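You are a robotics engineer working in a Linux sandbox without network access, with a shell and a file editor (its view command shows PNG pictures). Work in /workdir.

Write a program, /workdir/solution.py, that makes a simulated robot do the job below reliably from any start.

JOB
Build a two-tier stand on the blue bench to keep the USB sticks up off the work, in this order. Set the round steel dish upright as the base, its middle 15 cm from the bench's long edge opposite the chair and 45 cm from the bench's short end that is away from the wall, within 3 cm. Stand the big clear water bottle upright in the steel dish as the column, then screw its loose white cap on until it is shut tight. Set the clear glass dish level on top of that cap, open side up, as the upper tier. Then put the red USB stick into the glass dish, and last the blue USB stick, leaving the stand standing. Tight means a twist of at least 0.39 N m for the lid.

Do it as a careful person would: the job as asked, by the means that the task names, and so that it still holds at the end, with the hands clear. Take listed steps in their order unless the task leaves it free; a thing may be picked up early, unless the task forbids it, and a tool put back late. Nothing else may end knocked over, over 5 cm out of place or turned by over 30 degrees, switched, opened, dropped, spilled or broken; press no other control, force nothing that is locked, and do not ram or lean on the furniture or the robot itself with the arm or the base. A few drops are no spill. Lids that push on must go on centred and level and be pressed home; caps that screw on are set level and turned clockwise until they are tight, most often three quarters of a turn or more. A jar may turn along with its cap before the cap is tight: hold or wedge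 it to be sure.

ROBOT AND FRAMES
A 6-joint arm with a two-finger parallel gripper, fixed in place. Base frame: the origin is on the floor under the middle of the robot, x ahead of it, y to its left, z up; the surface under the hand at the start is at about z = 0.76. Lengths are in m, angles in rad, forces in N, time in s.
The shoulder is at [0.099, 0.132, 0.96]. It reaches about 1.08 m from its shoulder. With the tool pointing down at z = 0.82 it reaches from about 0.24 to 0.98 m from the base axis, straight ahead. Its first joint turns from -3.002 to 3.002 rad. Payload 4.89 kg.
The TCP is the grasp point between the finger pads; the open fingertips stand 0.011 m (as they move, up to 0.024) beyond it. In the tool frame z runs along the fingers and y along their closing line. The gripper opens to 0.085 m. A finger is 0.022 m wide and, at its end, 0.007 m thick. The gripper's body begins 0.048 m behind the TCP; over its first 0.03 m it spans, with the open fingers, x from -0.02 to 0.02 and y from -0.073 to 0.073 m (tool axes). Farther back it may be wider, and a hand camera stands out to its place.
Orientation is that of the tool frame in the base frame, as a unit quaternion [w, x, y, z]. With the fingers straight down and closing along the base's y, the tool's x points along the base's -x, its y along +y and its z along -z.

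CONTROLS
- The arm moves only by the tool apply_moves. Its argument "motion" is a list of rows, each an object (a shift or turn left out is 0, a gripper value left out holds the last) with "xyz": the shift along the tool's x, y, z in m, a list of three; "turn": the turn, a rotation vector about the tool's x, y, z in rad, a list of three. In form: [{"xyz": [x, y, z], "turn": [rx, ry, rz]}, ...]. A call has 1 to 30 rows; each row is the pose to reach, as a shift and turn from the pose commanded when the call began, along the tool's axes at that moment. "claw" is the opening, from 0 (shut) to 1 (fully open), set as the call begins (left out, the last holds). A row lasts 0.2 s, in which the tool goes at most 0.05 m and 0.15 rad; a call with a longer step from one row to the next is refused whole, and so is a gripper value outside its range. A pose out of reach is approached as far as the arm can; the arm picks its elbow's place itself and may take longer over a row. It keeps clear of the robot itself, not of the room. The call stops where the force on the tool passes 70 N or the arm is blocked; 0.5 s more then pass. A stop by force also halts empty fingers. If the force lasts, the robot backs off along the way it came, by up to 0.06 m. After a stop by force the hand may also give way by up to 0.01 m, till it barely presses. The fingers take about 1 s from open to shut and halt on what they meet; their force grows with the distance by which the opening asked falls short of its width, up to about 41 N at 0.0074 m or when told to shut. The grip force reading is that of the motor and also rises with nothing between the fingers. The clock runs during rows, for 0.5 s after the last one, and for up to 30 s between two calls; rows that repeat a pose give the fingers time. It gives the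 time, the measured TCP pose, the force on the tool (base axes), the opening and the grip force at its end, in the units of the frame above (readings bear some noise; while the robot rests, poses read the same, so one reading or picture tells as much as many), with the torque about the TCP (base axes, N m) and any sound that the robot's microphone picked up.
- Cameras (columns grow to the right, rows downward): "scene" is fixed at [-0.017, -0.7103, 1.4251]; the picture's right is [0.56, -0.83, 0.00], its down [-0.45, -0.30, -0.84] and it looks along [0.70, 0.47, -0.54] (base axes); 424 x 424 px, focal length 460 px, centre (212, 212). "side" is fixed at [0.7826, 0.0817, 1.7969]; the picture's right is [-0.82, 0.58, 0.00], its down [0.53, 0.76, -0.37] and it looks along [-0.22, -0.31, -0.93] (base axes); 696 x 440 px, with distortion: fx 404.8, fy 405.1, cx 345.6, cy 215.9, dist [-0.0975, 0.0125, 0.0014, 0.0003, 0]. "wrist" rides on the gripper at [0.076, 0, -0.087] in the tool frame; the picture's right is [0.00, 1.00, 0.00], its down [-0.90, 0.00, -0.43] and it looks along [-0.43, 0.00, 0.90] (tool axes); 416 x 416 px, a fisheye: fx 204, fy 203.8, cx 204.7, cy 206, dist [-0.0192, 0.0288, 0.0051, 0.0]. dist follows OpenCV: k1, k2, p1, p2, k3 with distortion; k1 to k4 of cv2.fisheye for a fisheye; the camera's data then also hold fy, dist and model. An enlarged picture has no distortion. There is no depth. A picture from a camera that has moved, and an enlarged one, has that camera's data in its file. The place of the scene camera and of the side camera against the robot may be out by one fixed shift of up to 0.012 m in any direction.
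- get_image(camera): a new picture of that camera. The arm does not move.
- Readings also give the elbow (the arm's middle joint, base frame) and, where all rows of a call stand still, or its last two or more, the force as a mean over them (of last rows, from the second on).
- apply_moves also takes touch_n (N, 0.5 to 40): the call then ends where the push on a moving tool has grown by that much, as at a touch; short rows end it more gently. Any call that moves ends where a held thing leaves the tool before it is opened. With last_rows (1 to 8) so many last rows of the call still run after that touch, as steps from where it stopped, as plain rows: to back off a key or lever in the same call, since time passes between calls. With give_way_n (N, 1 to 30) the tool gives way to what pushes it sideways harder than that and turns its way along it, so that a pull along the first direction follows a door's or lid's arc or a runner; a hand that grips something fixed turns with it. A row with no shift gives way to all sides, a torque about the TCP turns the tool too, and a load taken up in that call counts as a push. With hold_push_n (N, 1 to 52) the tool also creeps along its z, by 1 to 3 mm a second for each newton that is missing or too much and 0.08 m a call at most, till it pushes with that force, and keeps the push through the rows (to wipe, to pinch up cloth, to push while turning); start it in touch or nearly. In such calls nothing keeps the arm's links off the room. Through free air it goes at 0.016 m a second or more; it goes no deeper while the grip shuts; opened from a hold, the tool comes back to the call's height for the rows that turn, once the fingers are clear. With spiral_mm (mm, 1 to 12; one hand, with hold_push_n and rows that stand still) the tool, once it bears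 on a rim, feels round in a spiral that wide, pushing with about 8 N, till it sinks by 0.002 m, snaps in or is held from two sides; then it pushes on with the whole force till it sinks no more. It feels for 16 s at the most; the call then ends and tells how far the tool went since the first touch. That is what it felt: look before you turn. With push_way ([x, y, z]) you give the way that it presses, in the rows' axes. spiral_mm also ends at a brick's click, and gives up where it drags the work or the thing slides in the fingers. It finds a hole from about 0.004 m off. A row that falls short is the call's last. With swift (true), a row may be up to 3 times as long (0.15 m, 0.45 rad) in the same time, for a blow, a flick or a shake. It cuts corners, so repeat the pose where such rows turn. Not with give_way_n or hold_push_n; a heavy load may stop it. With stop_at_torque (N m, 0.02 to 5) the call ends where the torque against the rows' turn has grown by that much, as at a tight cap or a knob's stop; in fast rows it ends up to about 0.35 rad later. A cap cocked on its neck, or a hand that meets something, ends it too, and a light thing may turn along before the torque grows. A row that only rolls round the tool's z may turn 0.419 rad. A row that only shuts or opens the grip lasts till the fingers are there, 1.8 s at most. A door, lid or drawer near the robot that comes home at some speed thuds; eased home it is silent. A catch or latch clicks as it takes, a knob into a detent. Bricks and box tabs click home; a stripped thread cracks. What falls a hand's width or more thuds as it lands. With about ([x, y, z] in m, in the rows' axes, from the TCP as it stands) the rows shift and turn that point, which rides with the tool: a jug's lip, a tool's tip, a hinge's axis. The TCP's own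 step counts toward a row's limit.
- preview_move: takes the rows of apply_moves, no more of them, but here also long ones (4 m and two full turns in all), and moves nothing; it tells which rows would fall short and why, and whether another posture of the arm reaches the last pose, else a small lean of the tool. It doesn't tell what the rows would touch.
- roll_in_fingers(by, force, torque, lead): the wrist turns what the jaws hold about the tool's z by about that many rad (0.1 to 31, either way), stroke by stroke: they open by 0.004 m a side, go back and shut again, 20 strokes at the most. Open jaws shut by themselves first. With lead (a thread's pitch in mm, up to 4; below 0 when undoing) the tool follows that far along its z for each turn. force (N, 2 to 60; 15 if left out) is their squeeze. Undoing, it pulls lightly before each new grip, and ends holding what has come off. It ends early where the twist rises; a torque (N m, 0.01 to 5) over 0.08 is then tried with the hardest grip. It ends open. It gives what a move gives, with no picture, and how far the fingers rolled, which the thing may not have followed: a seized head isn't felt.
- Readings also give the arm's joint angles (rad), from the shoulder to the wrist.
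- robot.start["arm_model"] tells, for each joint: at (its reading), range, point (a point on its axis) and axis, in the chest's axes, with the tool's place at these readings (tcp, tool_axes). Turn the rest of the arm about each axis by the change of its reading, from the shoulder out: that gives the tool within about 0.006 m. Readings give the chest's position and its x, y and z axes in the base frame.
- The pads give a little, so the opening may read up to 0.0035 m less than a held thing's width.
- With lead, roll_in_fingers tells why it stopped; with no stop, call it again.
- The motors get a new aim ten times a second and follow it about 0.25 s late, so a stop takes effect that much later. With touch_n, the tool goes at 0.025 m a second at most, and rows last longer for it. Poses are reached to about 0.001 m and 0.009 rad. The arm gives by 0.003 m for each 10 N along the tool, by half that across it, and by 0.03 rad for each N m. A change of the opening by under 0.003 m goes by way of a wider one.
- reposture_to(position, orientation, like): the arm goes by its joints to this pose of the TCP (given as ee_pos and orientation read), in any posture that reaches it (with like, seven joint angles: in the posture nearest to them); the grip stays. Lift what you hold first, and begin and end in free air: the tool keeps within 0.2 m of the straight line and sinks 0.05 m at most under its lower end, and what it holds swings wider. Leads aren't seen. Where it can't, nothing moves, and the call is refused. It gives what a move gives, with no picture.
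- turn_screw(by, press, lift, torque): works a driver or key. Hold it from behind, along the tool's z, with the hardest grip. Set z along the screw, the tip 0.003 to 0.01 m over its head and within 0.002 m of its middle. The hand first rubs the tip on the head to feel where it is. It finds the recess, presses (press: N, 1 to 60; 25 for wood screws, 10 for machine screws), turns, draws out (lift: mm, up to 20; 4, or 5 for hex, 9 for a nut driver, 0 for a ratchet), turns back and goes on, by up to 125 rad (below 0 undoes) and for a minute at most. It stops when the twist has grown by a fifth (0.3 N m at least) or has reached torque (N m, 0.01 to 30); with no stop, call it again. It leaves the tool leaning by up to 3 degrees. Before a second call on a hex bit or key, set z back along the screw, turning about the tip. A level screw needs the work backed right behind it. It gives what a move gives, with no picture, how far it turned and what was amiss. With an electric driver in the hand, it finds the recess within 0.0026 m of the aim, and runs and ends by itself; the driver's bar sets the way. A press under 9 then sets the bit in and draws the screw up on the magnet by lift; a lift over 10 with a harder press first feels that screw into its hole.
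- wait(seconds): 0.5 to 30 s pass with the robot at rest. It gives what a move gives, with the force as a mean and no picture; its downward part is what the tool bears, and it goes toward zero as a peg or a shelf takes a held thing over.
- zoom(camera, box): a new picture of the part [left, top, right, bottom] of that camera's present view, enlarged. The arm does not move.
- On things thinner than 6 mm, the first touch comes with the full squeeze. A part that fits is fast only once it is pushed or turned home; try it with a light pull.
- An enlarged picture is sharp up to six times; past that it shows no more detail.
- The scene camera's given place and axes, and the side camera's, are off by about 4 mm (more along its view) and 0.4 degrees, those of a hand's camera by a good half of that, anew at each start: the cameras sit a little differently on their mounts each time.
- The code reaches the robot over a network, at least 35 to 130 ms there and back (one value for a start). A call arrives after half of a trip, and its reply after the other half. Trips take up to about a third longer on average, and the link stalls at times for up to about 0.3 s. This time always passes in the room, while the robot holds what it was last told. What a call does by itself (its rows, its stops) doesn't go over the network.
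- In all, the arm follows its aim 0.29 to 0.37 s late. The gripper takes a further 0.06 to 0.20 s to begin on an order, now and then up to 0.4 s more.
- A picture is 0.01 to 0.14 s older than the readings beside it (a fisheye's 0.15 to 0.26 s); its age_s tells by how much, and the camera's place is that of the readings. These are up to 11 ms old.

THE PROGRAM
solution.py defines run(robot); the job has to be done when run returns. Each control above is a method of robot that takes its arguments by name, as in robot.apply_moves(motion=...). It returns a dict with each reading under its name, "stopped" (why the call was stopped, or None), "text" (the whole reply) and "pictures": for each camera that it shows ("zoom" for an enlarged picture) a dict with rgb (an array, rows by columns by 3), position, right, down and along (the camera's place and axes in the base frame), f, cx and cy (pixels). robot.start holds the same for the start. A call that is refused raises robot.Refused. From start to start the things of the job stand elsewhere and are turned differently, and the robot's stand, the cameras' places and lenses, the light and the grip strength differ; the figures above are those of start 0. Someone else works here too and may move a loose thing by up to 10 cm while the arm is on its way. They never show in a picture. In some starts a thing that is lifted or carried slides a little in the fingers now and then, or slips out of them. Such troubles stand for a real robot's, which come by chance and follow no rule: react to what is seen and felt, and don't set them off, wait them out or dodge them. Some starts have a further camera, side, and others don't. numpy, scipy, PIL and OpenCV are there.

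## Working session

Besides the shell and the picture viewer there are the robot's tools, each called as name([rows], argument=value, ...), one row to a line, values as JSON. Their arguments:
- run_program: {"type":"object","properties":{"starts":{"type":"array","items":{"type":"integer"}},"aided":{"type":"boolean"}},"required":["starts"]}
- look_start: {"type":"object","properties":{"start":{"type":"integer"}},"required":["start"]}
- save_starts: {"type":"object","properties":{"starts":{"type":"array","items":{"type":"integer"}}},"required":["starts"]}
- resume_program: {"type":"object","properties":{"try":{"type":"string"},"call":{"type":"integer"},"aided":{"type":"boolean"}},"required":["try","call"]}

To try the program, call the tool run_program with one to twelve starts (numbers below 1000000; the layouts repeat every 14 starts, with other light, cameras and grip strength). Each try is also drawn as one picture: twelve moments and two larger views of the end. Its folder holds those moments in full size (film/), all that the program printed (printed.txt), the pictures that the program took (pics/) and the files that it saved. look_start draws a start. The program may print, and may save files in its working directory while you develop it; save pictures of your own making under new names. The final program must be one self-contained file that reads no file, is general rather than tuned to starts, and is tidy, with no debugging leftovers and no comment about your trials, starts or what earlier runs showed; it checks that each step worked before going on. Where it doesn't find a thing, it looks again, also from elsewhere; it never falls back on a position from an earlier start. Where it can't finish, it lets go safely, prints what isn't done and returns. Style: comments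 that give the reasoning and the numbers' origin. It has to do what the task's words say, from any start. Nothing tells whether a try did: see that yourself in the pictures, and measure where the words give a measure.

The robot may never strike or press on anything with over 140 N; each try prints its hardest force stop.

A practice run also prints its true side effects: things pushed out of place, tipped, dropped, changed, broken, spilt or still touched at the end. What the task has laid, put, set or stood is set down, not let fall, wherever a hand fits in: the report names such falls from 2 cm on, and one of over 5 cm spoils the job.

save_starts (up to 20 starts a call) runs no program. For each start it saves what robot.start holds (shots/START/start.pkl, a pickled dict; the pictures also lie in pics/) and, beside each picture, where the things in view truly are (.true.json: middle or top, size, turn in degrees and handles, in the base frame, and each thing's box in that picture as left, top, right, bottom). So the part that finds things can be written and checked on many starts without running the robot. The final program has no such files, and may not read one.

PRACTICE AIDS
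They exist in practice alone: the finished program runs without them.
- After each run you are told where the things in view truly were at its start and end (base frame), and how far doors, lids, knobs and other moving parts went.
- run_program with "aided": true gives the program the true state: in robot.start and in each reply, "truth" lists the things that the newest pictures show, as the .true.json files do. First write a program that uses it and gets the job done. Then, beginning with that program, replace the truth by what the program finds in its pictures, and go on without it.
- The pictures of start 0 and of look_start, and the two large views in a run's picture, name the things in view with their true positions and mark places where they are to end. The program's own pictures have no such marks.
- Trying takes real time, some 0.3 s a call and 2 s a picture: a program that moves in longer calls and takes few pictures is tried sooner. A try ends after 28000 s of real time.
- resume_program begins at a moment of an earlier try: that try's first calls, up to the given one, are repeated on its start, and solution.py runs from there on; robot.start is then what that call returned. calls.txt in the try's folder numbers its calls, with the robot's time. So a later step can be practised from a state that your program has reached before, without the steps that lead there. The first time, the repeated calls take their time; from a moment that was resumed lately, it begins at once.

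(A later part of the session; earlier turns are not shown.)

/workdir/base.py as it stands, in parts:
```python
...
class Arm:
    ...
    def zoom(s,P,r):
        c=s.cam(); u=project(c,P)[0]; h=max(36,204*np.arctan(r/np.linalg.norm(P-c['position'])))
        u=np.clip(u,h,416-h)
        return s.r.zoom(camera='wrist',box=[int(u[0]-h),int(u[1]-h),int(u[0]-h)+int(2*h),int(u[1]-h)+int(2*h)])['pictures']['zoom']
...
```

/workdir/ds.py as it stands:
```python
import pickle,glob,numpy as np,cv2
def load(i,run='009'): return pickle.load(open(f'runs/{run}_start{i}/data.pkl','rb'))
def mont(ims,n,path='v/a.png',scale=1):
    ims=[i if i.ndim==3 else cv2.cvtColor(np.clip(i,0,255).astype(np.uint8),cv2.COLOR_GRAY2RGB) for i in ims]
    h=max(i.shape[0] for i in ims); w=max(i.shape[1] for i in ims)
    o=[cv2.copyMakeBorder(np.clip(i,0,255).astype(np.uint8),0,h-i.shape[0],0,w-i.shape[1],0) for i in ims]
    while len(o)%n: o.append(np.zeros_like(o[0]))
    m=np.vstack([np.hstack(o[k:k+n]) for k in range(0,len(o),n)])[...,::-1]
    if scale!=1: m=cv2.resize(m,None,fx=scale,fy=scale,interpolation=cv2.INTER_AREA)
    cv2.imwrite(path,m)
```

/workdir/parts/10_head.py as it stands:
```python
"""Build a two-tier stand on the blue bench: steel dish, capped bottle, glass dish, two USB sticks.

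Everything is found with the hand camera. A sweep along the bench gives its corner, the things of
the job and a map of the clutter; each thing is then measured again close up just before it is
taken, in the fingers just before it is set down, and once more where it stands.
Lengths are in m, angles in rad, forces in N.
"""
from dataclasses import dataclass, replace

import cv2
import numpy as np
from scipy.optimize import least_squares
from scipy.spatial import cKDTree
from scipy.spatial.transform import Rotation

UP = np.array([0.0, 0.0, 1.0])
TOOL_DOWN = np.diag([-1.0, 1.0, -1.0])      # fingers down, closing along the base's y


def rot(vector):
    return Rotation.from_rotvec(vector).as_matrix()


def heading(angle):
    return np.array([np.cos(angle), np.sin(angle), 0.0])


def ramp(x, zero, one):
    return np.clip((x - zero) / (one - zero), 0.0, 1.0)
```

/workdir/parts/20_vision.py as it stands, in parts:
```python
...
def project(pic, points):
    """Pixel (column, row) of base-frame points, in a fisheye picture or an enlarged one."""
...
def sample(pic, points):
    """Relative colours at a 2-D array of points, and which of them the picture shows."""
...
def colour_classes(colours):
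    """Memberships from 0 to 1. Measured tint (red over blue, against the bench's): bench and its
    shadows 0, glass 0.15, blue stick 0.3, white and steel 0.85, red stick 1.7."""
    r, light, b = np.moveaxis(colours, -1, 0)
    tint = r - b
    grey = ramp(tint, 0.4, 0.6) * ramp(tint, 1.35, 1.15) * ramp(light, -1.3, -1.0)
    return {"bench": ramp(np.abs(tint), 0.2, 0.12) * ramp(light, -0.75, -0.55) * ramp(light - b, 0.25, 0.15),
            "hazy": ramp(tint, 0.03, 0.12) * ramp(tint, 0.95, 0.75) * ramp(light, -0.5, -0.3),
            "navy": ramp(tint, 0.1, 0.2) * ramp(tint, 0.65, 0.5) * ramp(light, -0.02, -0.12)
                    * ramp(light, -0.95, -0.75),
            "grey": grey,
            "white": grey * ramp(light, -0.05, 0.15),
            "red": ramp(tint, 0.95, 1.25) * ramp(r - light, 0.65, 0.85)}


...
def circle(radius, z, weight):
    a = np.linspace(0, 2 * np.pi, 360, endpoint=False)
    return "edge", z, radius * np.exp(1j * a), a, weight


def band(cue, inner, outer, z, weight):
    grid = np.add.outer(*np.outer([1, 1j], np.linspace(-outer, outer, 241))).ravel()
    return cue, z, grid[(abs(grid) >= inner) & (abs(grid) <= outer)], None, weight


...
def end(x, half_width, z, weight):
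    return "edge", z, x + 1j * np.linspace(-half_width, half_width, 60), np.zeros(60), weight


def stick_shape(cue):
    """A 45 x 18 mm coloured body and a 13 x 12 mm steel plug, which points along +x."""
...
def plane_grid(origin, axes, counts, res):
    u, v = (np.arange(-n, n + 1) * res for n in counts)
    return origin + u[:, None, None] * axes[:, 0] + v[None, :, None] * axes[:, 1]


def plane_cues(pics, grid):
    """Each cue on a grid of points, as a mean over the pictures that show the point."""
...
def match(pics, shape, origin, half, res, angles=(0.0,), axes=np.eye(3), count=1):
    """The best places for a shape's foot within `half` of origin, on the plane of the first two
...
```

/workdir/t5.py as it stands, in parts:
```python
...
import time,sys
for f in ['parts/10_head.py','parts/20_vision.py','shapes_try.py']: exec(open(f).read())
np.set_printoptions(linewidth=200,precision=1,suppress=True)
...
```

View /workdir/v/a.png

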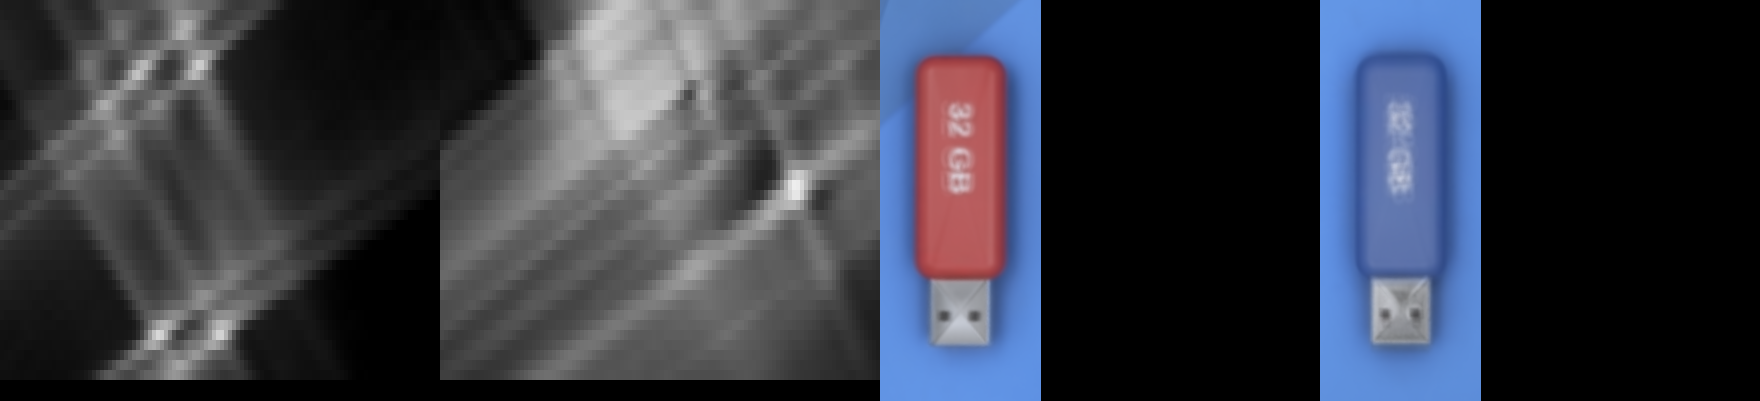

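```bash
cd /workdir; cat > parts/30_arm.py <<'E'

# ------------------------------------------------------------------------------------- the arm

FULL_OPEN = 0.085
CAMERA = np.array([0.076, 0.0, -0.087])     # the hand camera in the tool frame
# From the arm's model: first axis in the chest frame, TCP to wrist, the wrist's two offsets, and
# upper arm plus forearm (0.817) less a margin from the stretched-out elbow.
SHOULDER, HAND_LENGTH, WRIST_SIDE, WRIST_BACK, STRETCH = np.array([0.06, 0, 0]), 0.242, 0.134, 0.1, 0.802
ROLL_LIMIT = 2.8                            # of the last joint's 3.05 either way


class Setback(Exception):
    """A step did not go as planned; it is tried again from a fresh look."""


def fingertip(opening):
    """How far the tips stand beyond the TCP: they swing on 57 mm links, from 0.024 to 0.011."""
    return 0.024 - 0.057 + np.sqrt(0.057 ** 2 - (opening / 2 - 0.0065) ** 2)


def attitude(yaw, lean):
    return rot([lean[0], lean[1], 0.0]) @ rot(yaw * UP) @ TOOL_DOWN


def hand_spheres(opening):
    """The gripper, camera and flange as rows of (x, y, z, radius) in the tool frame."""
    tip, pad = fingertip(opening), opening / 2
    knuckle = 0.046 + 0.01 * opening / FULL_OPEN
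    finger = [(x, pad + 0.004, tip - d, 0.005) for x in (-0.007, 0.007) for d in (0.005, 0.014)]
    finger += [(0, pad + 0.009, tip - 0.024, 0.012), (0, pad + 0.012, tip - 0.042, 0.016),
               (0, (pad + 0.014 + knuckle) / 2, -0.042, 0.018), (0, knuckle, -0.064, 0.018),
               (0, 0.038, -0.085, 0.022)]
    body = [(0, 0, z, 0.043) for z in (-0.09, -0.12, -0.15, -0.18, -0.21)]
    camera = [(*CAMERA, 0.031), (0.05, 0, -0.11, 0.025)]
    return np.array(finger + [(x, -y, z, r) for x, y, z, r in finger] + body + camera)


class Arm:
    """Moves to base-frame poses, always from the measured pose, and takes calibrated pictures."""

    def __init__(self, robot):
        self.robot = robot
        self.read(robot.start)
        self.shoulder = np.array(robot.start["chest position"]) + SHOULDER
        self.opening = self.width
        self.holding = False
        self.camera_error = np.zeros(6)     # shift and turn in the camera's own axes
        self.lens = robot.get_image(camera="wrist")["pictures"]["wrist"]
        self.mount = (self.R.T @ (self.lens["position"] - self.p),
                      self.R.T @ np.column_stack([self.lens[k] for k in ("right", "down", "along")]))

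    def read(self, reply):
        w, x, y, z = reply["orientation"]
        self.p, self.R = np.array(reply["ee_pos"]), Rotation.from_quat([x, y, z, w]).as_matrix()
        self.width, self.force, self.torque = reply["width"], reply["force"], reply["ft_torque"]
        return reply["stopped"]

    def wrist(self, p, R):
        """For poses (N x 3, N x 3 x 3): first joint, last joint, whether they are in reach, and
        points along the wrist housings and the forearm's end."""
        centre = p - HAND_LENGTH * R[:, :, 2]
        d = centre - self.shoulder
        radius = np.maximum(np.hypot(d[:, 0], d[:, 1]), 2 * WRIST_SIDE)
        first = np.arctan2(d[:, 1], d[:, 0]) - np.arcsin(WRIST_SIDE / radius)
        side = np.column_stack([-np.sin(first), np.cos(first), 0 * first])
        outward = np.cross(R[:, :, 2], side)
        outward /= np.linalg.norm(outward, axis=1)[:, None]
        last = np.arctan2((outward * R[:, :, 1]).sum(1), -(outward * R[:, :, 0]).sum(1))
        inner = centre - WRIST_BACK * outward
        forearm = inner - WRIST_SIDE * side
        reached = np.linalg.norm(forearm - self.shoulder, axis=1) < STRETCH
        points = [centre + 0.02 * outward, centre - 0.03 * outward, centre - 0.065 * outward]
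        points += [inner + s * side for s in (0.02, -0.02, -0.06, -0.1, -0.14)]
        return first, last, reached, np.stack(points, 1)

    def angles(self, p, R):
        """Yaw and lean of a pose, with the yaw unwound to where the last joint can follow."""
        axis = np.cross(-UP, R[:, 2])
        lean = axis * np.arcsin(np.linalg.norm(axis)) / (np.linalg.norm(axis) + 1e-12)
        flat = rot(lean).T @ R @ TOOL_DOWN
        yaw = np.arctan2(flat[1, 0], flat[0, 0])
        first, last = (a[0] for a in self.wrist(p[None], R[None])[:2])
        return np.array([yaw + 2 * np.pi * np.round((first - last - yaw) / (2 * np.pi)), *lean[:2]])

    def between(self, start, goal, shares):
        a, b = self.angles(*start), self.angles(*goal)
        mixed = a + np.outer(shares, b - a)
        return start[0] + np.outer(shares, goal[0] - start[0]), np.array([attitude(m[0], m[1:]) for m in mixed])

    def rows(self, motion, **options):
        """One call. Returns whether it was stopped; a thing lost on the way is a setback."""
        stopped = self.read(self.robot.apply_moves(motion=motion, **options))
        if stopped and "left the tool" in stopped:
            if self.holding:
                self.holding = False
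                raise Setback("it slipped out of the fingers")
            return False
        return bool(stopped)

    def move(self, p, R=None, speed=0.2, within=0.004, touch=None):
        """Go straight to a pose, easing in and out. Returns whether a touch ended the move."""
        goal = np.asarray(p, float), self.R if R is None else R
        options = {} if touch is None else {"touch_n": touch}
        for attempt in range(6):
            distance = np.linalg.norm(goal[0] - self.p)
            turn = np.linalg.norm(self.angles(*goal) - self.angles(self.p, self.R))
            if attempt and distance < within and turn < max(5 * within, 0.004):
                break
            steps = max(distance / (0.2 * speed), turn / 0.13, 1e-6)    # a row lasts 0.2 s
            share = min(1.0, 24 / steps)
            count = int(np.ceil(steps * share))
            pace = np.ones(count) if touch or count < 2 else np.r_[0.25, 0.6, np.ones(count - 1), 0.8, 0.4, 0.1]
            points, turns = self.between((self.p, self.R), goal, share * np.cumsum(pace) / pace.sum())
            motion = [{"xyz": (self.R.T @ (q - self.p)).tolist(),
                       "turn": Rotation.from_matrix(self.R.T @ Q).as_rotvec().tolist()}
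                      for q, Q in zip(points, turns)]
            if self.rows(motion, **options):
                if touch is None:
                    raise Setback("the arm met something on its way")
                return True
        if np.linalg.norm(goal[0] - self.p) > 0.01:
            raise Setback("the arm fell short of a pose")
        return False

    def set_opening(self, opening):
        if opening > self.opening:
            self.holding = False
        if abs(opening - self.opening) > 1e-3:
            self.opening = opening
            self.rows([{}], claw=min(1.0, opening / FULL_OPEN))

    def corrected(self, pic, error=None):
        error = self.camera_error if error is None else error
        axes = np.column_stack([pic[k] for k in ("right", "down", "along")])
        right, down, along = (axes @ rot(error[3:])).T
        return dict(pic, position=pic["position"] + axes @ error[:3], right=right, down=down, along=along)

    def settle(self):
        """A fisheye picture is up to 0.26 s older than its pose, so the hand must have been still."""
        self.rows([{}])

    def wide_picture(self):
        self.settle()
        return dict(self.robot.get_image(camera="wrist")["pictures"]["wrist"], free_rows=226)  # then fingers

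    def close_picture(self, point, radius):
        """An enlarged picture of the ball of that radius round a point, as the camera gives it."""
        self.settle()
        right, down, along = (self.R @ self.mount[1]).T
        lens = dict(self.lens, position=self.p + self.R @ self.mount[0], right=right, down=down, along=along)
        size = lens["rgb"].shape[0]
        half = lens["f"] * np.arctan(radius / np.linalg.norm(point - lens["position"]))
        half = int(np.clip(half, size / 12, size / 3))      # sharp up to six times
        u, v = np.clip(project(lens, point), half, size - half).astype(int).tolist()
        return self.robot.zoom(camera="wrist", box=[u - half, v - half, u + half, v + half])["pictures"]["zoom"]

E
cat > parts/40_things.py <<'E'

# ---------------------------------------------------------------------------------- the things

STEEL, BOTTLE, CAP, GLASS, RED, BLUE = ("steel dish", "water bottle", "white cap", "glass dish",
                                        "red USB stick", "blue USB stick")
# Heights over each thing's own foot, measured from calibrated close-ups and by touch.
STEEL_FLOOR, GLASS_FLOOR, GLASS_RIM = 0.004, 0.004, 0.0305
COLLAR, MOUTH, SHUT_TOP = 0.1728, 0.188, 0.1915     # the bottle's white ring, its mouth, its shut cap
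CAP_HEIGHT, STICK_HALF, STICK_HEIGHT = 0.016, 0.029, 0.009


@dataclass
class Grip:
    """The tool's pose in a thing's own frame."""
    p: np.ndarray
    R: np.ndarray
    width: float                # what the fingers read on it
    opening: float              # on the way in and out
    cost: float
    final: bool                 # fit for the thing's place in the stand, not just to move it aside


def grip(point, lowest, width, opening, turn=0.0, pitch=0.0, final=True):
    """Pads round `point`, leaning about their closing line, no corner of a tip under `lowest`."""
    R = rot(turn * UP) @ TOOL_DOWN @ rot([0, pitch, 0])
    bite = (point[2] - lowest - 0.011 * abs(np.sin(pitch))) / np.cos(pitch)
    return Grip(np.array(point) - (fingertip(width) - bite) * R[:, 2], R, width, opening,
                abs(pitch) + (0 if final else 2), final)


def rim_pinch(side, pitch):
    """The steel dish is as wide as the open gripper, so its wall is pinched. The wall slopes
    outward, and the fingers lean with it so that the dish stays level."""
    R = TOOL_DOWN @ rot([side * 0.38, 0, 0]) @ rot([0, pitch, 0])
    tips = np.array([0, side * 0.0368, 0.0088 + 0.011 * abs(np.sin(pitch))])
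    return Grip(tips - fingertip(0.004) * R[:, 2], R, 0.005, 0.02, abs(pitch), True)


PITCHES = np.radians([0, 8, -8, 16, -16, 24, -24, 32, -32])
STICK_GRIPS = [grip((0, 0, 0.0045), 0.0015, width, opening, turn + flip, pitch, final=not turn and abs(pitch) < 0.3)
               for turn, width, opening in ((0, 0.018, 0.036), (np.pi / 2, 0.058, 0.078))
               for flip in (0, np.pi) for pitch in PITCHES]
STICK_SOLIDS = [(x, 0.011, 0.0, STICK_HEIGHT) for x in (-0.02, -0.007, 0.007, 0.02)]


@dataclass
class Kind:
    shape: list
    accept: float               # least score of a close-up; true ones score about 0.2 more
    solids: list                # upright cylinders: (place along its x, radius, bottom, top)
    grips: list
    round: bool = True

    @property
    def radius(self):
        return max(abs(x) + r for x, r, _, _ in self.solids)

    @property
    def height(self):
        return max(top for _, _, _, top in self.solids)


KINDS = {
    BOTTLE: Kind([circle(0.016, COLLAR, 0.25), circle(0.0132, COLLAR, 0.25),
                  band("white", 0.0136, 0.0156, COLLAR, 0.5), band("white", 0, 0.011, COLLAR, -0.3),
                  band("white", 0.018, 0.023, COLLAR, -0.2)], 0.5,
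                 [(0, 0.033, 0, 0.142), (0, 0.025, 0.142, 0.16), (0, 0.017, 0.16, MOUTH)],
                 [grip((0, 0, 0.179), 0.167, 0.027, 0.055, pitch=a) for a in PITCHES[:7]]),
    STEEL: Kind([circle(0.0416, 0.0163, 0.5), band("grey", 0, 0.039, 0.0163, 0.5),
                 band("grey", 0.044, 0.05, 0.0163, -0.4)], 0.62,
                [(0, 0.042, 0, 0.017)], [rim_pinch(s, a) for s in (1, -1) for a in PITCHES[:3]]),
    CAP: Kind([circle(0.016, CAP_HEIGHT, 0.4), band("white", 0, 0.015, CAP_HEIGHT, 0.6),
               band("white", 0.018, 0.023, CAP_HEIGHT, -0.6)], 0.62,
              [(0, 0.016, 0, CAP_HEIGHT)],
              [grip((0, 0, 0.009), 0.003, 0.032, 0.05, pitch=a, final=not a) for a in PITCHES]),
    GLASS: Kind([circle(0.035, GLASS_RIM, 0.3), circle(0.0318, GLASS_RIM, 0.25), circle(0.0338, 0.0045, 0.15),
                 circle(0.0308, 0.0045, 0.15), band("hazy", 0, 0.031, GLASS_RIM, 0.25),
                 band("hazy", 0.04, 0.048, 0.0045, -0.1), band("grey", 0.033, 0.041, GLASS_RIM, -0.4)], 0.48,
                [(0, 0.035, 0, GLASS_RIM)], [grip((0, 0, 0.018), 0.005, 0.069, FULL_OPEN, pitch=a) for a in PITCHES]),
    RED: Kind(stick_shape("red"), 0.58, STICK_SOLIDS, STICK_GRIPS, round=False),
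    BLUE: Kind(stick_shape("navy"), 0.52, STICK_SOLIDS, STICK_GRIPS, round=False),
}


@dataclass
class Place:
    foot: np.ndarray
    angle: float = 0.0


def spot(pics, name, near, half, res, count=1):
    """The best matches of a thing whose foot is at near's height, whichever way it is turned."""
    kind = KINDS[name]
    angles = (0.0,) if kind.round else np.arange(36) * np.pi / 18
    return match(pics, kind.shape, near, half, res, angles, count=count)


def measure(pic, name, near, half):
    """A thing's score and place from one close picture: first to a millimetre, then finely."""
    kind = KINDS[name]
    _, foot, angle = spot([pic], name, near, half, 0.001)[0]
    angles = (0.0,) if kind.round else angle + 0.03 * np.arange(-4, 5)
    pixel = np.linalg.norm(foot - pic["position"]) / pic["f"]
    score, foot, angle = match([pic], kind.shape, foot, 0.003, np.clip(pixel, 0.0004, 0.001), angles)[0]
    return score, Place(foot, angle)


def cylinder_distance(points, centre, radius, bottom, top):
    across = np.hypot(points[..., 0] - centre[0], points[..., 1] - centre[1]) - radius
    along = np.maximum(centre[2] + bottom - points[..., 2], points[..., 2] - centre[2] - top)
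    return np.hypot(np.maximum(across, 0), np.maximum(along, 0)) + np.minimum(np.maximum(across, along), 0)


def thing_distance(points, name, place):
    return np.min([cylinder_distance(points, place.foot + x * heading(place.angle), r, bottom, top)
                   for x, r, bottom, top in KINDS[name].solids], 0)


def thing_spheres(name):
    """Points on a thing's outside, as spheres of no radius in its own frame."""
    return np.array([(x + r * np.cos(a), r * np.sin(a), z, 0.0) for x, r, bottom, top in KINDS[name].solids
                     for z in np.linspace(bottom, top, 2 + int((top - bottom) / 0.03))
                     for a in np.arange(12) * np.pi / 6])


# ----------------------------------------------------------------------------------- the bench

@dataclass
class Bench:
    """Axes: x inward from the long edge on the robot's side, y along it, z up. The chair stands
    at the far edge. The corner is that of the free short end, beyond which there is open floor."""
    corner: np.ndarray
    axes: np.ndarray
    sense: float                # +1 where the bench lies toward +y of the corner

    def point(self, inward, along):
        return self.corner + inward * self.axes[:, 0] + self.sense * along * self.axes[:, 1]

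    def coordinates(self, points):
        return (points - self.corner) @ self.axes * [1, self.sense, 1]


def find_bench(pics, height):
    """Fit the lines where the blue top meets the dark floor. The flag says if an end was seen."""
    res = 0.003
    grid = plane_grid(np.array([0.7, 0.0, height]), np.eye(3), (170, 300), res)
    cues = plane_cues(pics, grid)
    top, floor = (cv2.GaussianBlur(cues[k], (0, 0), 2.0) for k in ("bench", "dark"))
    slope = np.stack(np.gradient(top - floor), -1)
    border = (top > 0.2) & (floor > 0.2) & (np.linalg.norm(slope, axis=-1) > 0.12)
    points, normals = grid[border][:, :2], slope[border] / np.linalg.norm(slope[border], axis=-1)[:, None]

    def line(normal, usable):
        """The points on the best-supported line that faces this way."""
        facing = usable & (normals @ normal > 0.95)
        offsets = points @ normal
        counts, edges = np.histogram(offsets[facing], np.arange(-1.5, 1.5, 0.004))
        middle = edges[np.convolve(counts, [1, 2, 1], "same").argmax()] + 0.002
        return facing & (abs(offsets - middle) < 0.008)

    everywhere = np.ones(len(points), bool)
    edge = max((line(heading(a)[:2], everywhere) for a in np.radians(np.arange(-45, 46))), key=np.sum)
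    if edge.sum() < 100:
        raise Setback("the bench's edge is not in view")
    middle = points[edge].mean(0)
    inward = np.linalg.svd(points[edge] - middle, full_matrices=False)[2][1]
    inward *= np.sign(inward @ middle)
    axes = rot(np.arctan2(inward[1], inward[0]) * UP)
    along, near = axes[:2, 1], (points - middle) @ inward < 0.25
    sense, short = max(((s, line(s * along, near)) for s in (1, -1)), key=lambda e: e[1].sum())
    seen = short.sum() > 50
    corner = middle + along * ((points[short] - middle) @ along).mean() if seen else middle
    return Bench(np.r_[corner, height], axes, sense), seen


class Clutter:
    """Distance to whatever else stands on the bench, carved from the sweep's wide pictures."""
    CELL, LOW = 0.008, 0.04     # anything that is not bare bench counts as at least LOW high

    def __init__(self, pics, bench, length, things):
        self.bench = bench
        cells = np.indices((int(0.5 / self.CELL), int(length / self.CELL), int(0.32 / self.CELL)))
        x, y, z = (cells[..., None] + 0.5) * self.CELL
        voxels = bench.point(x, y) + z * UP
        res, counts = 0.003, (120, int((length / 2 + 0.2) / 0.003))
        middle = bench.point(0.25, length / 2)
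        grid = plane_grid(middle, bench.axes, counts, res)
        views = [sample(pic, grid) for pic in pics]
        colours = np.array([np.where(seen[..., None], cv2.GaussianBlur(c, (0, 0), 1.0), np.nan) for c, seen in views])
        off_bench = bench.coordinates(grid)[..., :2].min(-1) < 0.008
        bare, flat, hits = (np.zeros(voxels.shape[:3], int) for _ in range(3))
        for pic, (colour, seen), own in zip(pics, views, colours):
            eye = pic["position"]
            known = np.zeros(seen.shape, bool)              # covered by a thing of the job
            for name, place in things.items():
                for h in np.linspace(0, KINDS[name].height, 2 + int(KINDS[name].height / 0.015)):
                    known |= thing_distance(grid + (eye - grid) * h / (eye[2] - middle[2]), name, place) < 0.012
            blue = (abs(colour[..., 0] - colour[..., 2]) < 0.3) & (colour[..., 1] > -0.7)
            empty = seen & ~known & (blue | off_bench & (colour[..., 1] < -1.0))
            # What looks alike from the other places too, when laid flat on the bench, is flat.
            alike = (abs(colours - own).max(-1) < 0.2).sum(0) - 1
            lying = seen & ~known & (alike >= np.maximum(1, 0.6 * (np.isfinite(colours[..., 0]).sum(0) - 1)))
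            ground = eye + (voxels - eye) * (eye[2] - middle[2]) / np.maximum(eye[2] - voxels[..., 2:], 0.01)
            i, j = np.moveaxis(np.rint(((ground - middle) @ bench.axes)[..., :2] / res).astype(int) + counts, -1, 0)
            inside = (i >= 0) & (j >= 0) & (i < seen.shape[0]) & (j < seen.shape[1])
            for votes, mask in ((bare, empty), (flat, lying), (hits, seen & ~known & ~empty)):
                mask = mask if votes is hits else cv2.erode(mask.astype(np.uint8), np.ones((3, 3), np.uint8))
                votes[inside] += mask[i[inside], j[inside]]
        solid = (bare == 0) & (hits >= 2)
        base = cv2.morphologyEx(solid[..., 0].astype(np.uint8), cv2.MORPH_OPEN, np.ones((2, 2), np.uint8)) > 0
        tall = np.where(solid & (flat == 0), z[..., 0], 0).max(-1)
        self.heights = np.maximum(self.LOW * base, tall * cv2.dilate(base.astype(np.uint8), np.ones((3, 3), np.uint8)))
        self.field = distance_transform_edt(z[..., 0] > self.heights[..., None]) * self.CELL - self.CELL / 2

    def distance(self, points):
        cells = self.bench.coordinates(points) / self.CELL - 0.5
        inside = np.clip(cells, 0, np.array(self.field.shape) - 1)
        within = map_coordinates(self.field, np.moveaxis(inside, -1, 0), order=1)
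        return np.where(within > 0, np.hypot(within, self.CELL * np.linalg.norm(cells - inside, axis=-1)),
                        within + self.CELL * np.linalg.norm(cells - inside, axis=-1))

E
sed -i 's/^from scipy.spatial import cKDTree$//; s/^from scipy.optimize import least_squares/from scipy.ndimage import distance_transform_edt, map_coordinates\nfrom scipy.optimize import least_squares/' parts/10_head.py
python3 - <<'E'
s=open('parts/10_head.py').read().replace("least_squares\n\nfrom","least_squares\nfrom"); open('parts/10_head.py','w').write(s)
s=open('parts/20_vision.py').read().replace('''            "grey": grey,''','''            "dark": ramp(light, -0.75, -1.0),\n            "grey": grey,'''); open('parts/20_vision.py','w').write(s)
E
cat > t7.py <<'E'
from ds import *
import time,sys
for f in ['parts/10_head.py','parts/20_vision.py','parts/30_arm.py','parts/40_things.py']: exec(open(f).read())
np.set_printoptions(linewidth=200,precision=1,suppress=True)
NM={STEEL:'steel parts dish',BOTTLE:'distilled water bottle',CAP:'lid',GLASS:'glass dish',RED:'u0',BLUE:'u1'}
if __name__=='__main__':
  ims=[]
  for i in range(12):
    D=load(i); T=D['T']; st=[t for t in D['start']['truth'] if 'top' in t][0]['top']; true=np.array([st[0]-.13,st[1]+.95,.76])
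    pics=[dict(e['pic'],free_rows=226) for e in D['pics'] if e['tag']=='plain']
    b0,s0=find_bench([dict(D['start']['pictures']['wrist'],free_rows=226)],.76)
    t0=time.time(); b,s=find_bench(pics,.76); t1=time.time()
    th={n:Place(np.r_[T[m]['centre'][:2],.76],np.radians(T[m]['yaw'])) for n,m in NM.items()}
    C=Clutter(pics,b,1.25,th)
    print(i,s0,(b0.corner-true)*1e3,np.degrees(b0.axes[1,0]).round(1),s,(b.corner-true)*1e3,np.degrees(b.axes[1,0]).round(1),b.sense,round(t1-t0,1),round(time.time()-t1,1))
    im=cv2.applyColorMap(np.clip(C.heights/.2*255,0,255).astype(np.uint8),cv2.COLORMAP_JET)[...,::-1]
    ims.append(cv2.resize(im,None,fx=3.4,fy=3.4,interpolation=0))
  mont(ims,3)
E
python3 t7.py
```

```text
0 True [-0.7  6.6  0. ] 0.2 True [1.8 3.1 0. ] 0.2 -1 0.9 5.7
1 True [-6.2  4.6  0. ] 0.0 True [-6.1  2.9  0. ] 0.0 -1 0.5 5.5
2 True [-0.7  8.   0. ] 0.0 True [-3.3  8.8  0. ] 0.1 -1 0.8 6.1
3 False [  -4.4 -599.5    0. ] -0.3 True [-4.5  6.4  0. ] -0.1 -1 0.7 6.3
4 False [  -7.2 -557.8    0. ] 0.1 True [-3.8 -2.4  0. ] -0.1 -1 0.7 6.1
5 True [-6.6  3.   0. ] 0.1 True [-2.5  1.8  0. ] 0.1 -1 0.6 4.9
6 True [-1.7  8.4  0. ] -0.1 True [-3.1  2.   0. ] 0.0 -1 0.7 5.6
7 False [  -2.8 -678.     0. ] -0.1 False [   2.5 -674.9    0. ] -0.1 1 0.6 5.3
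8 True [-2.9 -0.6  0. ] -0.0 True [ 0.5 -1.9  0. ] -0.1 -1 0.8 5.3
9 False [   0.4 -972.5    0. ] -0.1 True [ 2.6 -2.   0. ] -0.0 -1 0.5 5.5
10 True [-4.7  5.8  0. ] -0.2 True [-5.   5.9  0. ] -0.0 -1 0.7 6.0
11 False [  -2.4 -594.8    0. ] -0.0 True [-3.1  8.7  0. ] -0.1 -1 0.7 5.3
```

View /workdir/v/a.png

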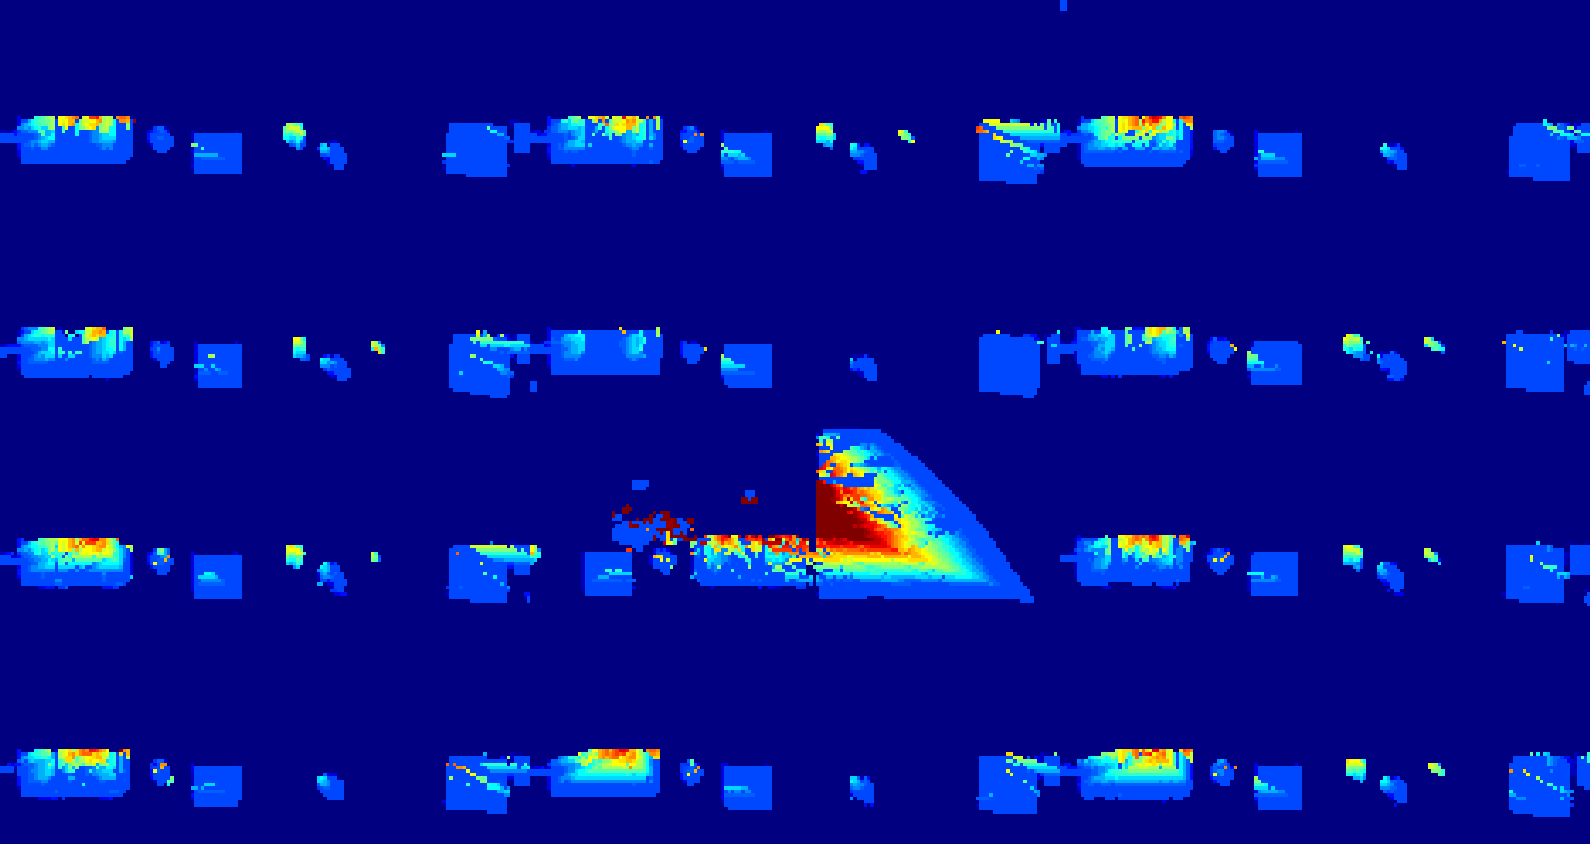

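```bash
cd /workdir; ls; ls parts runs | head -60; cat parts/10_head.py parts/20_vision.py
```

```text
aid.py
base.py
cal009.pkl
ds.py
mont.py
p1.py
p2.py
p3.py
p4.py
parts
pics
runs
shapes_try.py
shots
solution.py
start0
summ.py
t1.py
t2.py
t3.py
t4.py
t5.py
t6.py
t7.py
v
parts:
10_head.py
20_vision.py
30_arm.py
40_things.py

runs:
002_start0
003_start0
004_start0
005_start0
006_start0
007_start0
008_start0
009_start0
009_start1
009_start10
009_start11
009_start2
009_start3
009_start4
009_start5
009_start6
009_start7
009_start8
009_start9
"""Build a two-tier stand on the blue bench: steel dish, capped bottle, glass dish, two USB sticks.

Everything is found with the hand camera. A sweep along the bench gives its corner, the things of
the job and a map of the clutter; each thing is then measured again close up just before it is
taken, in the fingers just before it is set down, and once more where it stands.
Lengths are in m, angles in rad, forces in N.
"""
from dataclasses import dataclass, replace

import cv2
import numpy as np
from scipy.ndimage import distance_transform_edt, map_coordinates
from scipy.optimize import least_squares
from scipy.spatial.transform import Rotation

UP = np.array([0.0, 0.0, 1.0])
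TOOL_DOWN = np.diag([-1.0, 1.0, -1.0])      # fingers down, closing along the base's y


def rot(vector):
    return Rotation.from_rotvec(vector).as_matrix()


def heading(angle):
    return np.array([np.cos(angle), np.sin(angle), 0.0])


def ramp(x, zero, one):
    return np.clip((x - zero) / (one - zero), 0.0, 1.0)


# ------------------------------------------------------------------------------------ pictures

def project(pic, points):
    """Pixel (column, row) of base-frame points, in a fisheye picture or an enlarged one."""
    d = np.asarray(points) - pic["position"]
    x, y, z = d @ pic["right"], d @ pic["down"], d @ pic["along"]
    if pic.get("model") == "fisheye":
        r = np.hypot(x, y) + 1e-12
        t = np.arctan2(r, z)
        scale = t * (1 + sum(k * t ** (2 * i + 2) for i, k in enumerate(pic["dist"]))) / r
    else:
        scale = 1 / np.maximum(z, 1e-6)
    return np.stack([pic["cx"] + pic["f"] * x * scale,
                     pic["cy"] + pic.get("fy", pic["f"]) * y * scale], -1)


def relative_colours(pic):
    """Log of each pixel's colour over the bench's, which takes out exposure and colour cast."""
    if "relative" not in pic:
        rgb = pic["rgb"].astype(np.float32) + 4
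        r, g, b = np.moveaxis(rgb, -1, 0)
        blue = (b > 1.55 * r) & (b > 1.2 * g) & (b > 110)
        bench = np.median(rgb[blue], 0) if blue.mean() > 0.01 else np.float32([95, 145, 225])
        pic["relative"] = np.log(rgb / bench)
    return pic["relative"]


def sample(pic, points):
    """Relative colours at a 2-D array of points, and which of them the picture shows."""
    px = project(pic, points).astype(np.float32) - 0.5      # pixel centres lie at halves
    rows, cols = pic["rgb"].shape[:2]
    seen = (px.min(-1) > 1) & (px[..., 0] < cols - 2) & (px[..., 1] < pic.get("free_rows", rows - 2))
    if pic.get("model") == "fisheye":                       # black beyond the lens's circle
        seen &= np.hypot(px[..., 0] - pic["cx"], px[..., 1] - pic["cy"]) < 1.03 * pic["f"]
    colours = cv2.remap(relative_colours(pic), px[..., 0], px[..., 1], cv2.INTER_LINEAR,
                        borderMode=cv2.BORDER_REPLICATE)
    return colours, seen


def colour_classes(colours):
    """Memberships from 0 to 1. Measured tint (red over blue, against the bench's): bench and its
    shadows 0, glass 0.15, blue stick 0.3, white and steel 0.85, red stick 1.7."""
    r, light, b = np.moveaxis(colours, -1, 0)
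    tint = r - b
    grey = ramp(tint, 0.4, 0.6) * ramp(tint, 1.35, 1.15) * ramp(light, -1.3, -1.0)
    return {"bench": ramp(np.abs(tint), 0.2, 0.12) * ramp(light, -0.75, -0.55) * ramp(light - b, 0.25, 0.15),
            "hazy": ramp(tint, 0.03, 0.12) * ramp(tint, 0.95, 0.75) * ramp(light, -0.5, -0.3),
            "navy": ramp(tint, 0.1, 0.2) * ramp(tint, 0.65, 0.5) * ramp(light, -0.02, -0.12)
                    * ramp(light, -0.95, -0.75),
            "dark": ramp(light, -0.75, -1.0),
            "grey": grey,
            "white": grey * ramp(light, -0.05, 0.15),
            "red": ramp(tint, 0.95, 1.25) * ramp(r - light, 0.65, 0.85)}


def edge_field(colours):
    """Edge direction as a doubled angle (either contrast counts), scaled by the edges nearby so
    that the faint rim of glass weighs as much as a white cap's."""
    smooth = cv2.GaussianBlur(colours, (0, 0), 0.9)
    gradient = (cv2.Sobel(smooth, -1, 0, 1) + 1j * cv2.Sobel(smooth, -1, 1, 0)) / 8
    energy = (np.abs(gradient) ** 2).sum(-1)
    floor = 0.007 ** 2                                      # some three times the grain's slope
    field = (gradient ** 2).sum(-1) / (0.5 * energy + cv2.GaussianBlur(energy, (0, 0), 2.0) + floor)
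    return {"edge_cos": field.real, "edge_sin": field.imag}


# A shape is a list of terms (cue, height over the thing's foot, points, normals, weight): what a
# picture should show at those points when it is flattened onto the plane at that height.

def circle(radius, z, weight):
    a = np.linspace(0, 2 * np.pi, 360, endpoint=False)
    return "edge", z, radius * np.exp(1j * a), a, weight


def band(cue, inner, outer, z, weight):
    grid = np.add.outer(*np.outer([1, 1j], np.linspace(-outer, outer, 241))).ravel()
    return cue, z, grid[(abs(grid) >= inner) & (abs(grid) <= outer)], None, weight


def patch(cue, x0, x1, half_width, z, weight, skip=0.0):
    grid = np.add.outer(np.linspace(x0, x1, 161), 1j * np.linspace(-half_width, half_width, 81)).ravel()
    return cue, z, grid[abs(grid.imag) >= skip], None, weight


def sides(x0, x1, half_width, z, weight):
    x = np.linspace(x0, x1, 120)
    return "edge", z, np.r_[x + 1j * half_width, x - 1j * half_width], np.full(240, np.pi / 2), weight


def end(x, half_width, z, weight):
    return "edge", z, x + 1j * np.linspace(-half_width, half_width, 60), np.zeros(60), weight


def stick_shape(cue):
    """A 45 x 18 mm coloured body and a 13 x 12 mm steel plug, which points along +x."""
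    z = 0.006
    return [patch(cue, -0.028, 0.015, 0.008, z, 0.45), patch("grey", 0.017, 0.028, 0.005, z, 0.2),
            patch(cue, -0.028, 0.028, 0.016, z, -0.45, skip=0.011),
            patch(cue, -0.036, -0.031, 0.008, z, -0.1), patch("grey", 0.031, 0.036, 0.005, z, -0.05),
            sides(-0.025, 0.013, 0.009, z, 0.2), end(-0.029, 0.006, z, 0.075), end(0.029, 0.005, z, 0.075)]


def kernel(points, weights, res, reach):
    """The weighted points spread bilinearly over a square grid."""
    size = 2 * reach + 1
    x, y = points.real / res + reach, points.imag / res + reach
    i, j = x.astype(int), y.astype(int)
    out = sum(np.bincount((i + di) * size + j + dj, weights * wi * wj, size * size)
              for di, wi in ((0, 1 - (x - i)), (1, x - i)) for dj, wj in ((0, 1 - (y - j)), (1, y - j)))
    return out.reshape(size, size).astype(np.float32)


def plane_grid(origin, axes, counts, res):
    u, v = (np.arange(-n, n + 1) * res for n in counts)
    return origin + u[:, None, None] * axes[:, 0] + v[None, :, None] * axes[:, 1]


def plane_cues(pics, grid):
    """Each cue on a grid of points, as a mean over the pictures that show the point."""
    total, count = {}, 0
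    for pic in pics:
        colours, seen = sample(pic, grid)
        count = count + seen
        for cue, value in {**colour_classes(colours), **edge_field(colours)}.items():
            total[cue] = total.get(cue, 0) + value * seen
    return {cue: (value / np.maximum(count, 1)).astype(np.float32) for cue, value in total.items()}


def summit(values):
    """Offset of a parabola's top from the middle of three values."""
    bend = values[0] - 2 * values[1] + values[2]
    return float(np.clip(0.5 * (values[0] - values[2]) / bend, -1, 1)) if bend < 0 else 0.0


def match(pics, shape, origin, half, res, angles=(0.0,), axes=np.eye(3), count=1):
    """The best places for a shape's foot within `half` of origin, on the plane of the first two
    axes, as a list of (score, point, angle). A perfect match scores about 1."""
    reach = int(max(abs(term[2]).max() for term in shape) / res) + 2
    counts = (np.broadcast_to(half, 2) / res).astype(int) + 1
    grid = plane_grid(origin, axes, counts + reach, res)
    cues = {z: plane_cues(pics, grid + z * axes[:, 2]) for z in {term[1] for term in shape}}
    scores = []
    for angle in angles:
        kernels = {}
        for cue, z, points, normals, weight in shape:
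            parts = {cue: 1.0} if normals is None else {"edge_cos": np.cos(2 * (normals + angle)),
                                                        "edge_sin": np.sin(2 * (normals + angle))}
            for part, w in parts.items():
                k = kernel(points * np.exp(1j * angle), w * weight / len(points), res, reach)
                kernels[z, part] = kernels.get((z, part), 0) + k
        scores.append(sum(cv2.filter2D(cues[z][part], -1, k) for (z, part), k in kernels.items()))
    scores = np.array(scores)
    best = np.full(grid.shape[:2], -np.inf)
    best[reach:-reach, reach:-reach] = scores.max(0)[reach:-reach, reach:-reach]
    found = []
    for _ in range(count):
        i, j = np.unravel_index(best.argmax(), best.shape)
        a = scores[:, i, j].argmax()
        shift = summit(scores[a, i - 1:i + 2, j]) * axes[:, 0] + summit(scores[a, i, j - 1:j + 2]) * axes[:, 1]
        angle = angles[a]
        if 0 < a < len(angles) - 1:
            angle += summit(scores[a - 1:a + 2, i, j]) * (angles[1] - angles[0])
        found.append((float(best[i, j]), grid[i, j] + res * shift, angle))
        best[np.linalg.norm(grid - grid[i, j], axis=-1) < 0.03] = -np.inf
    return found
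```

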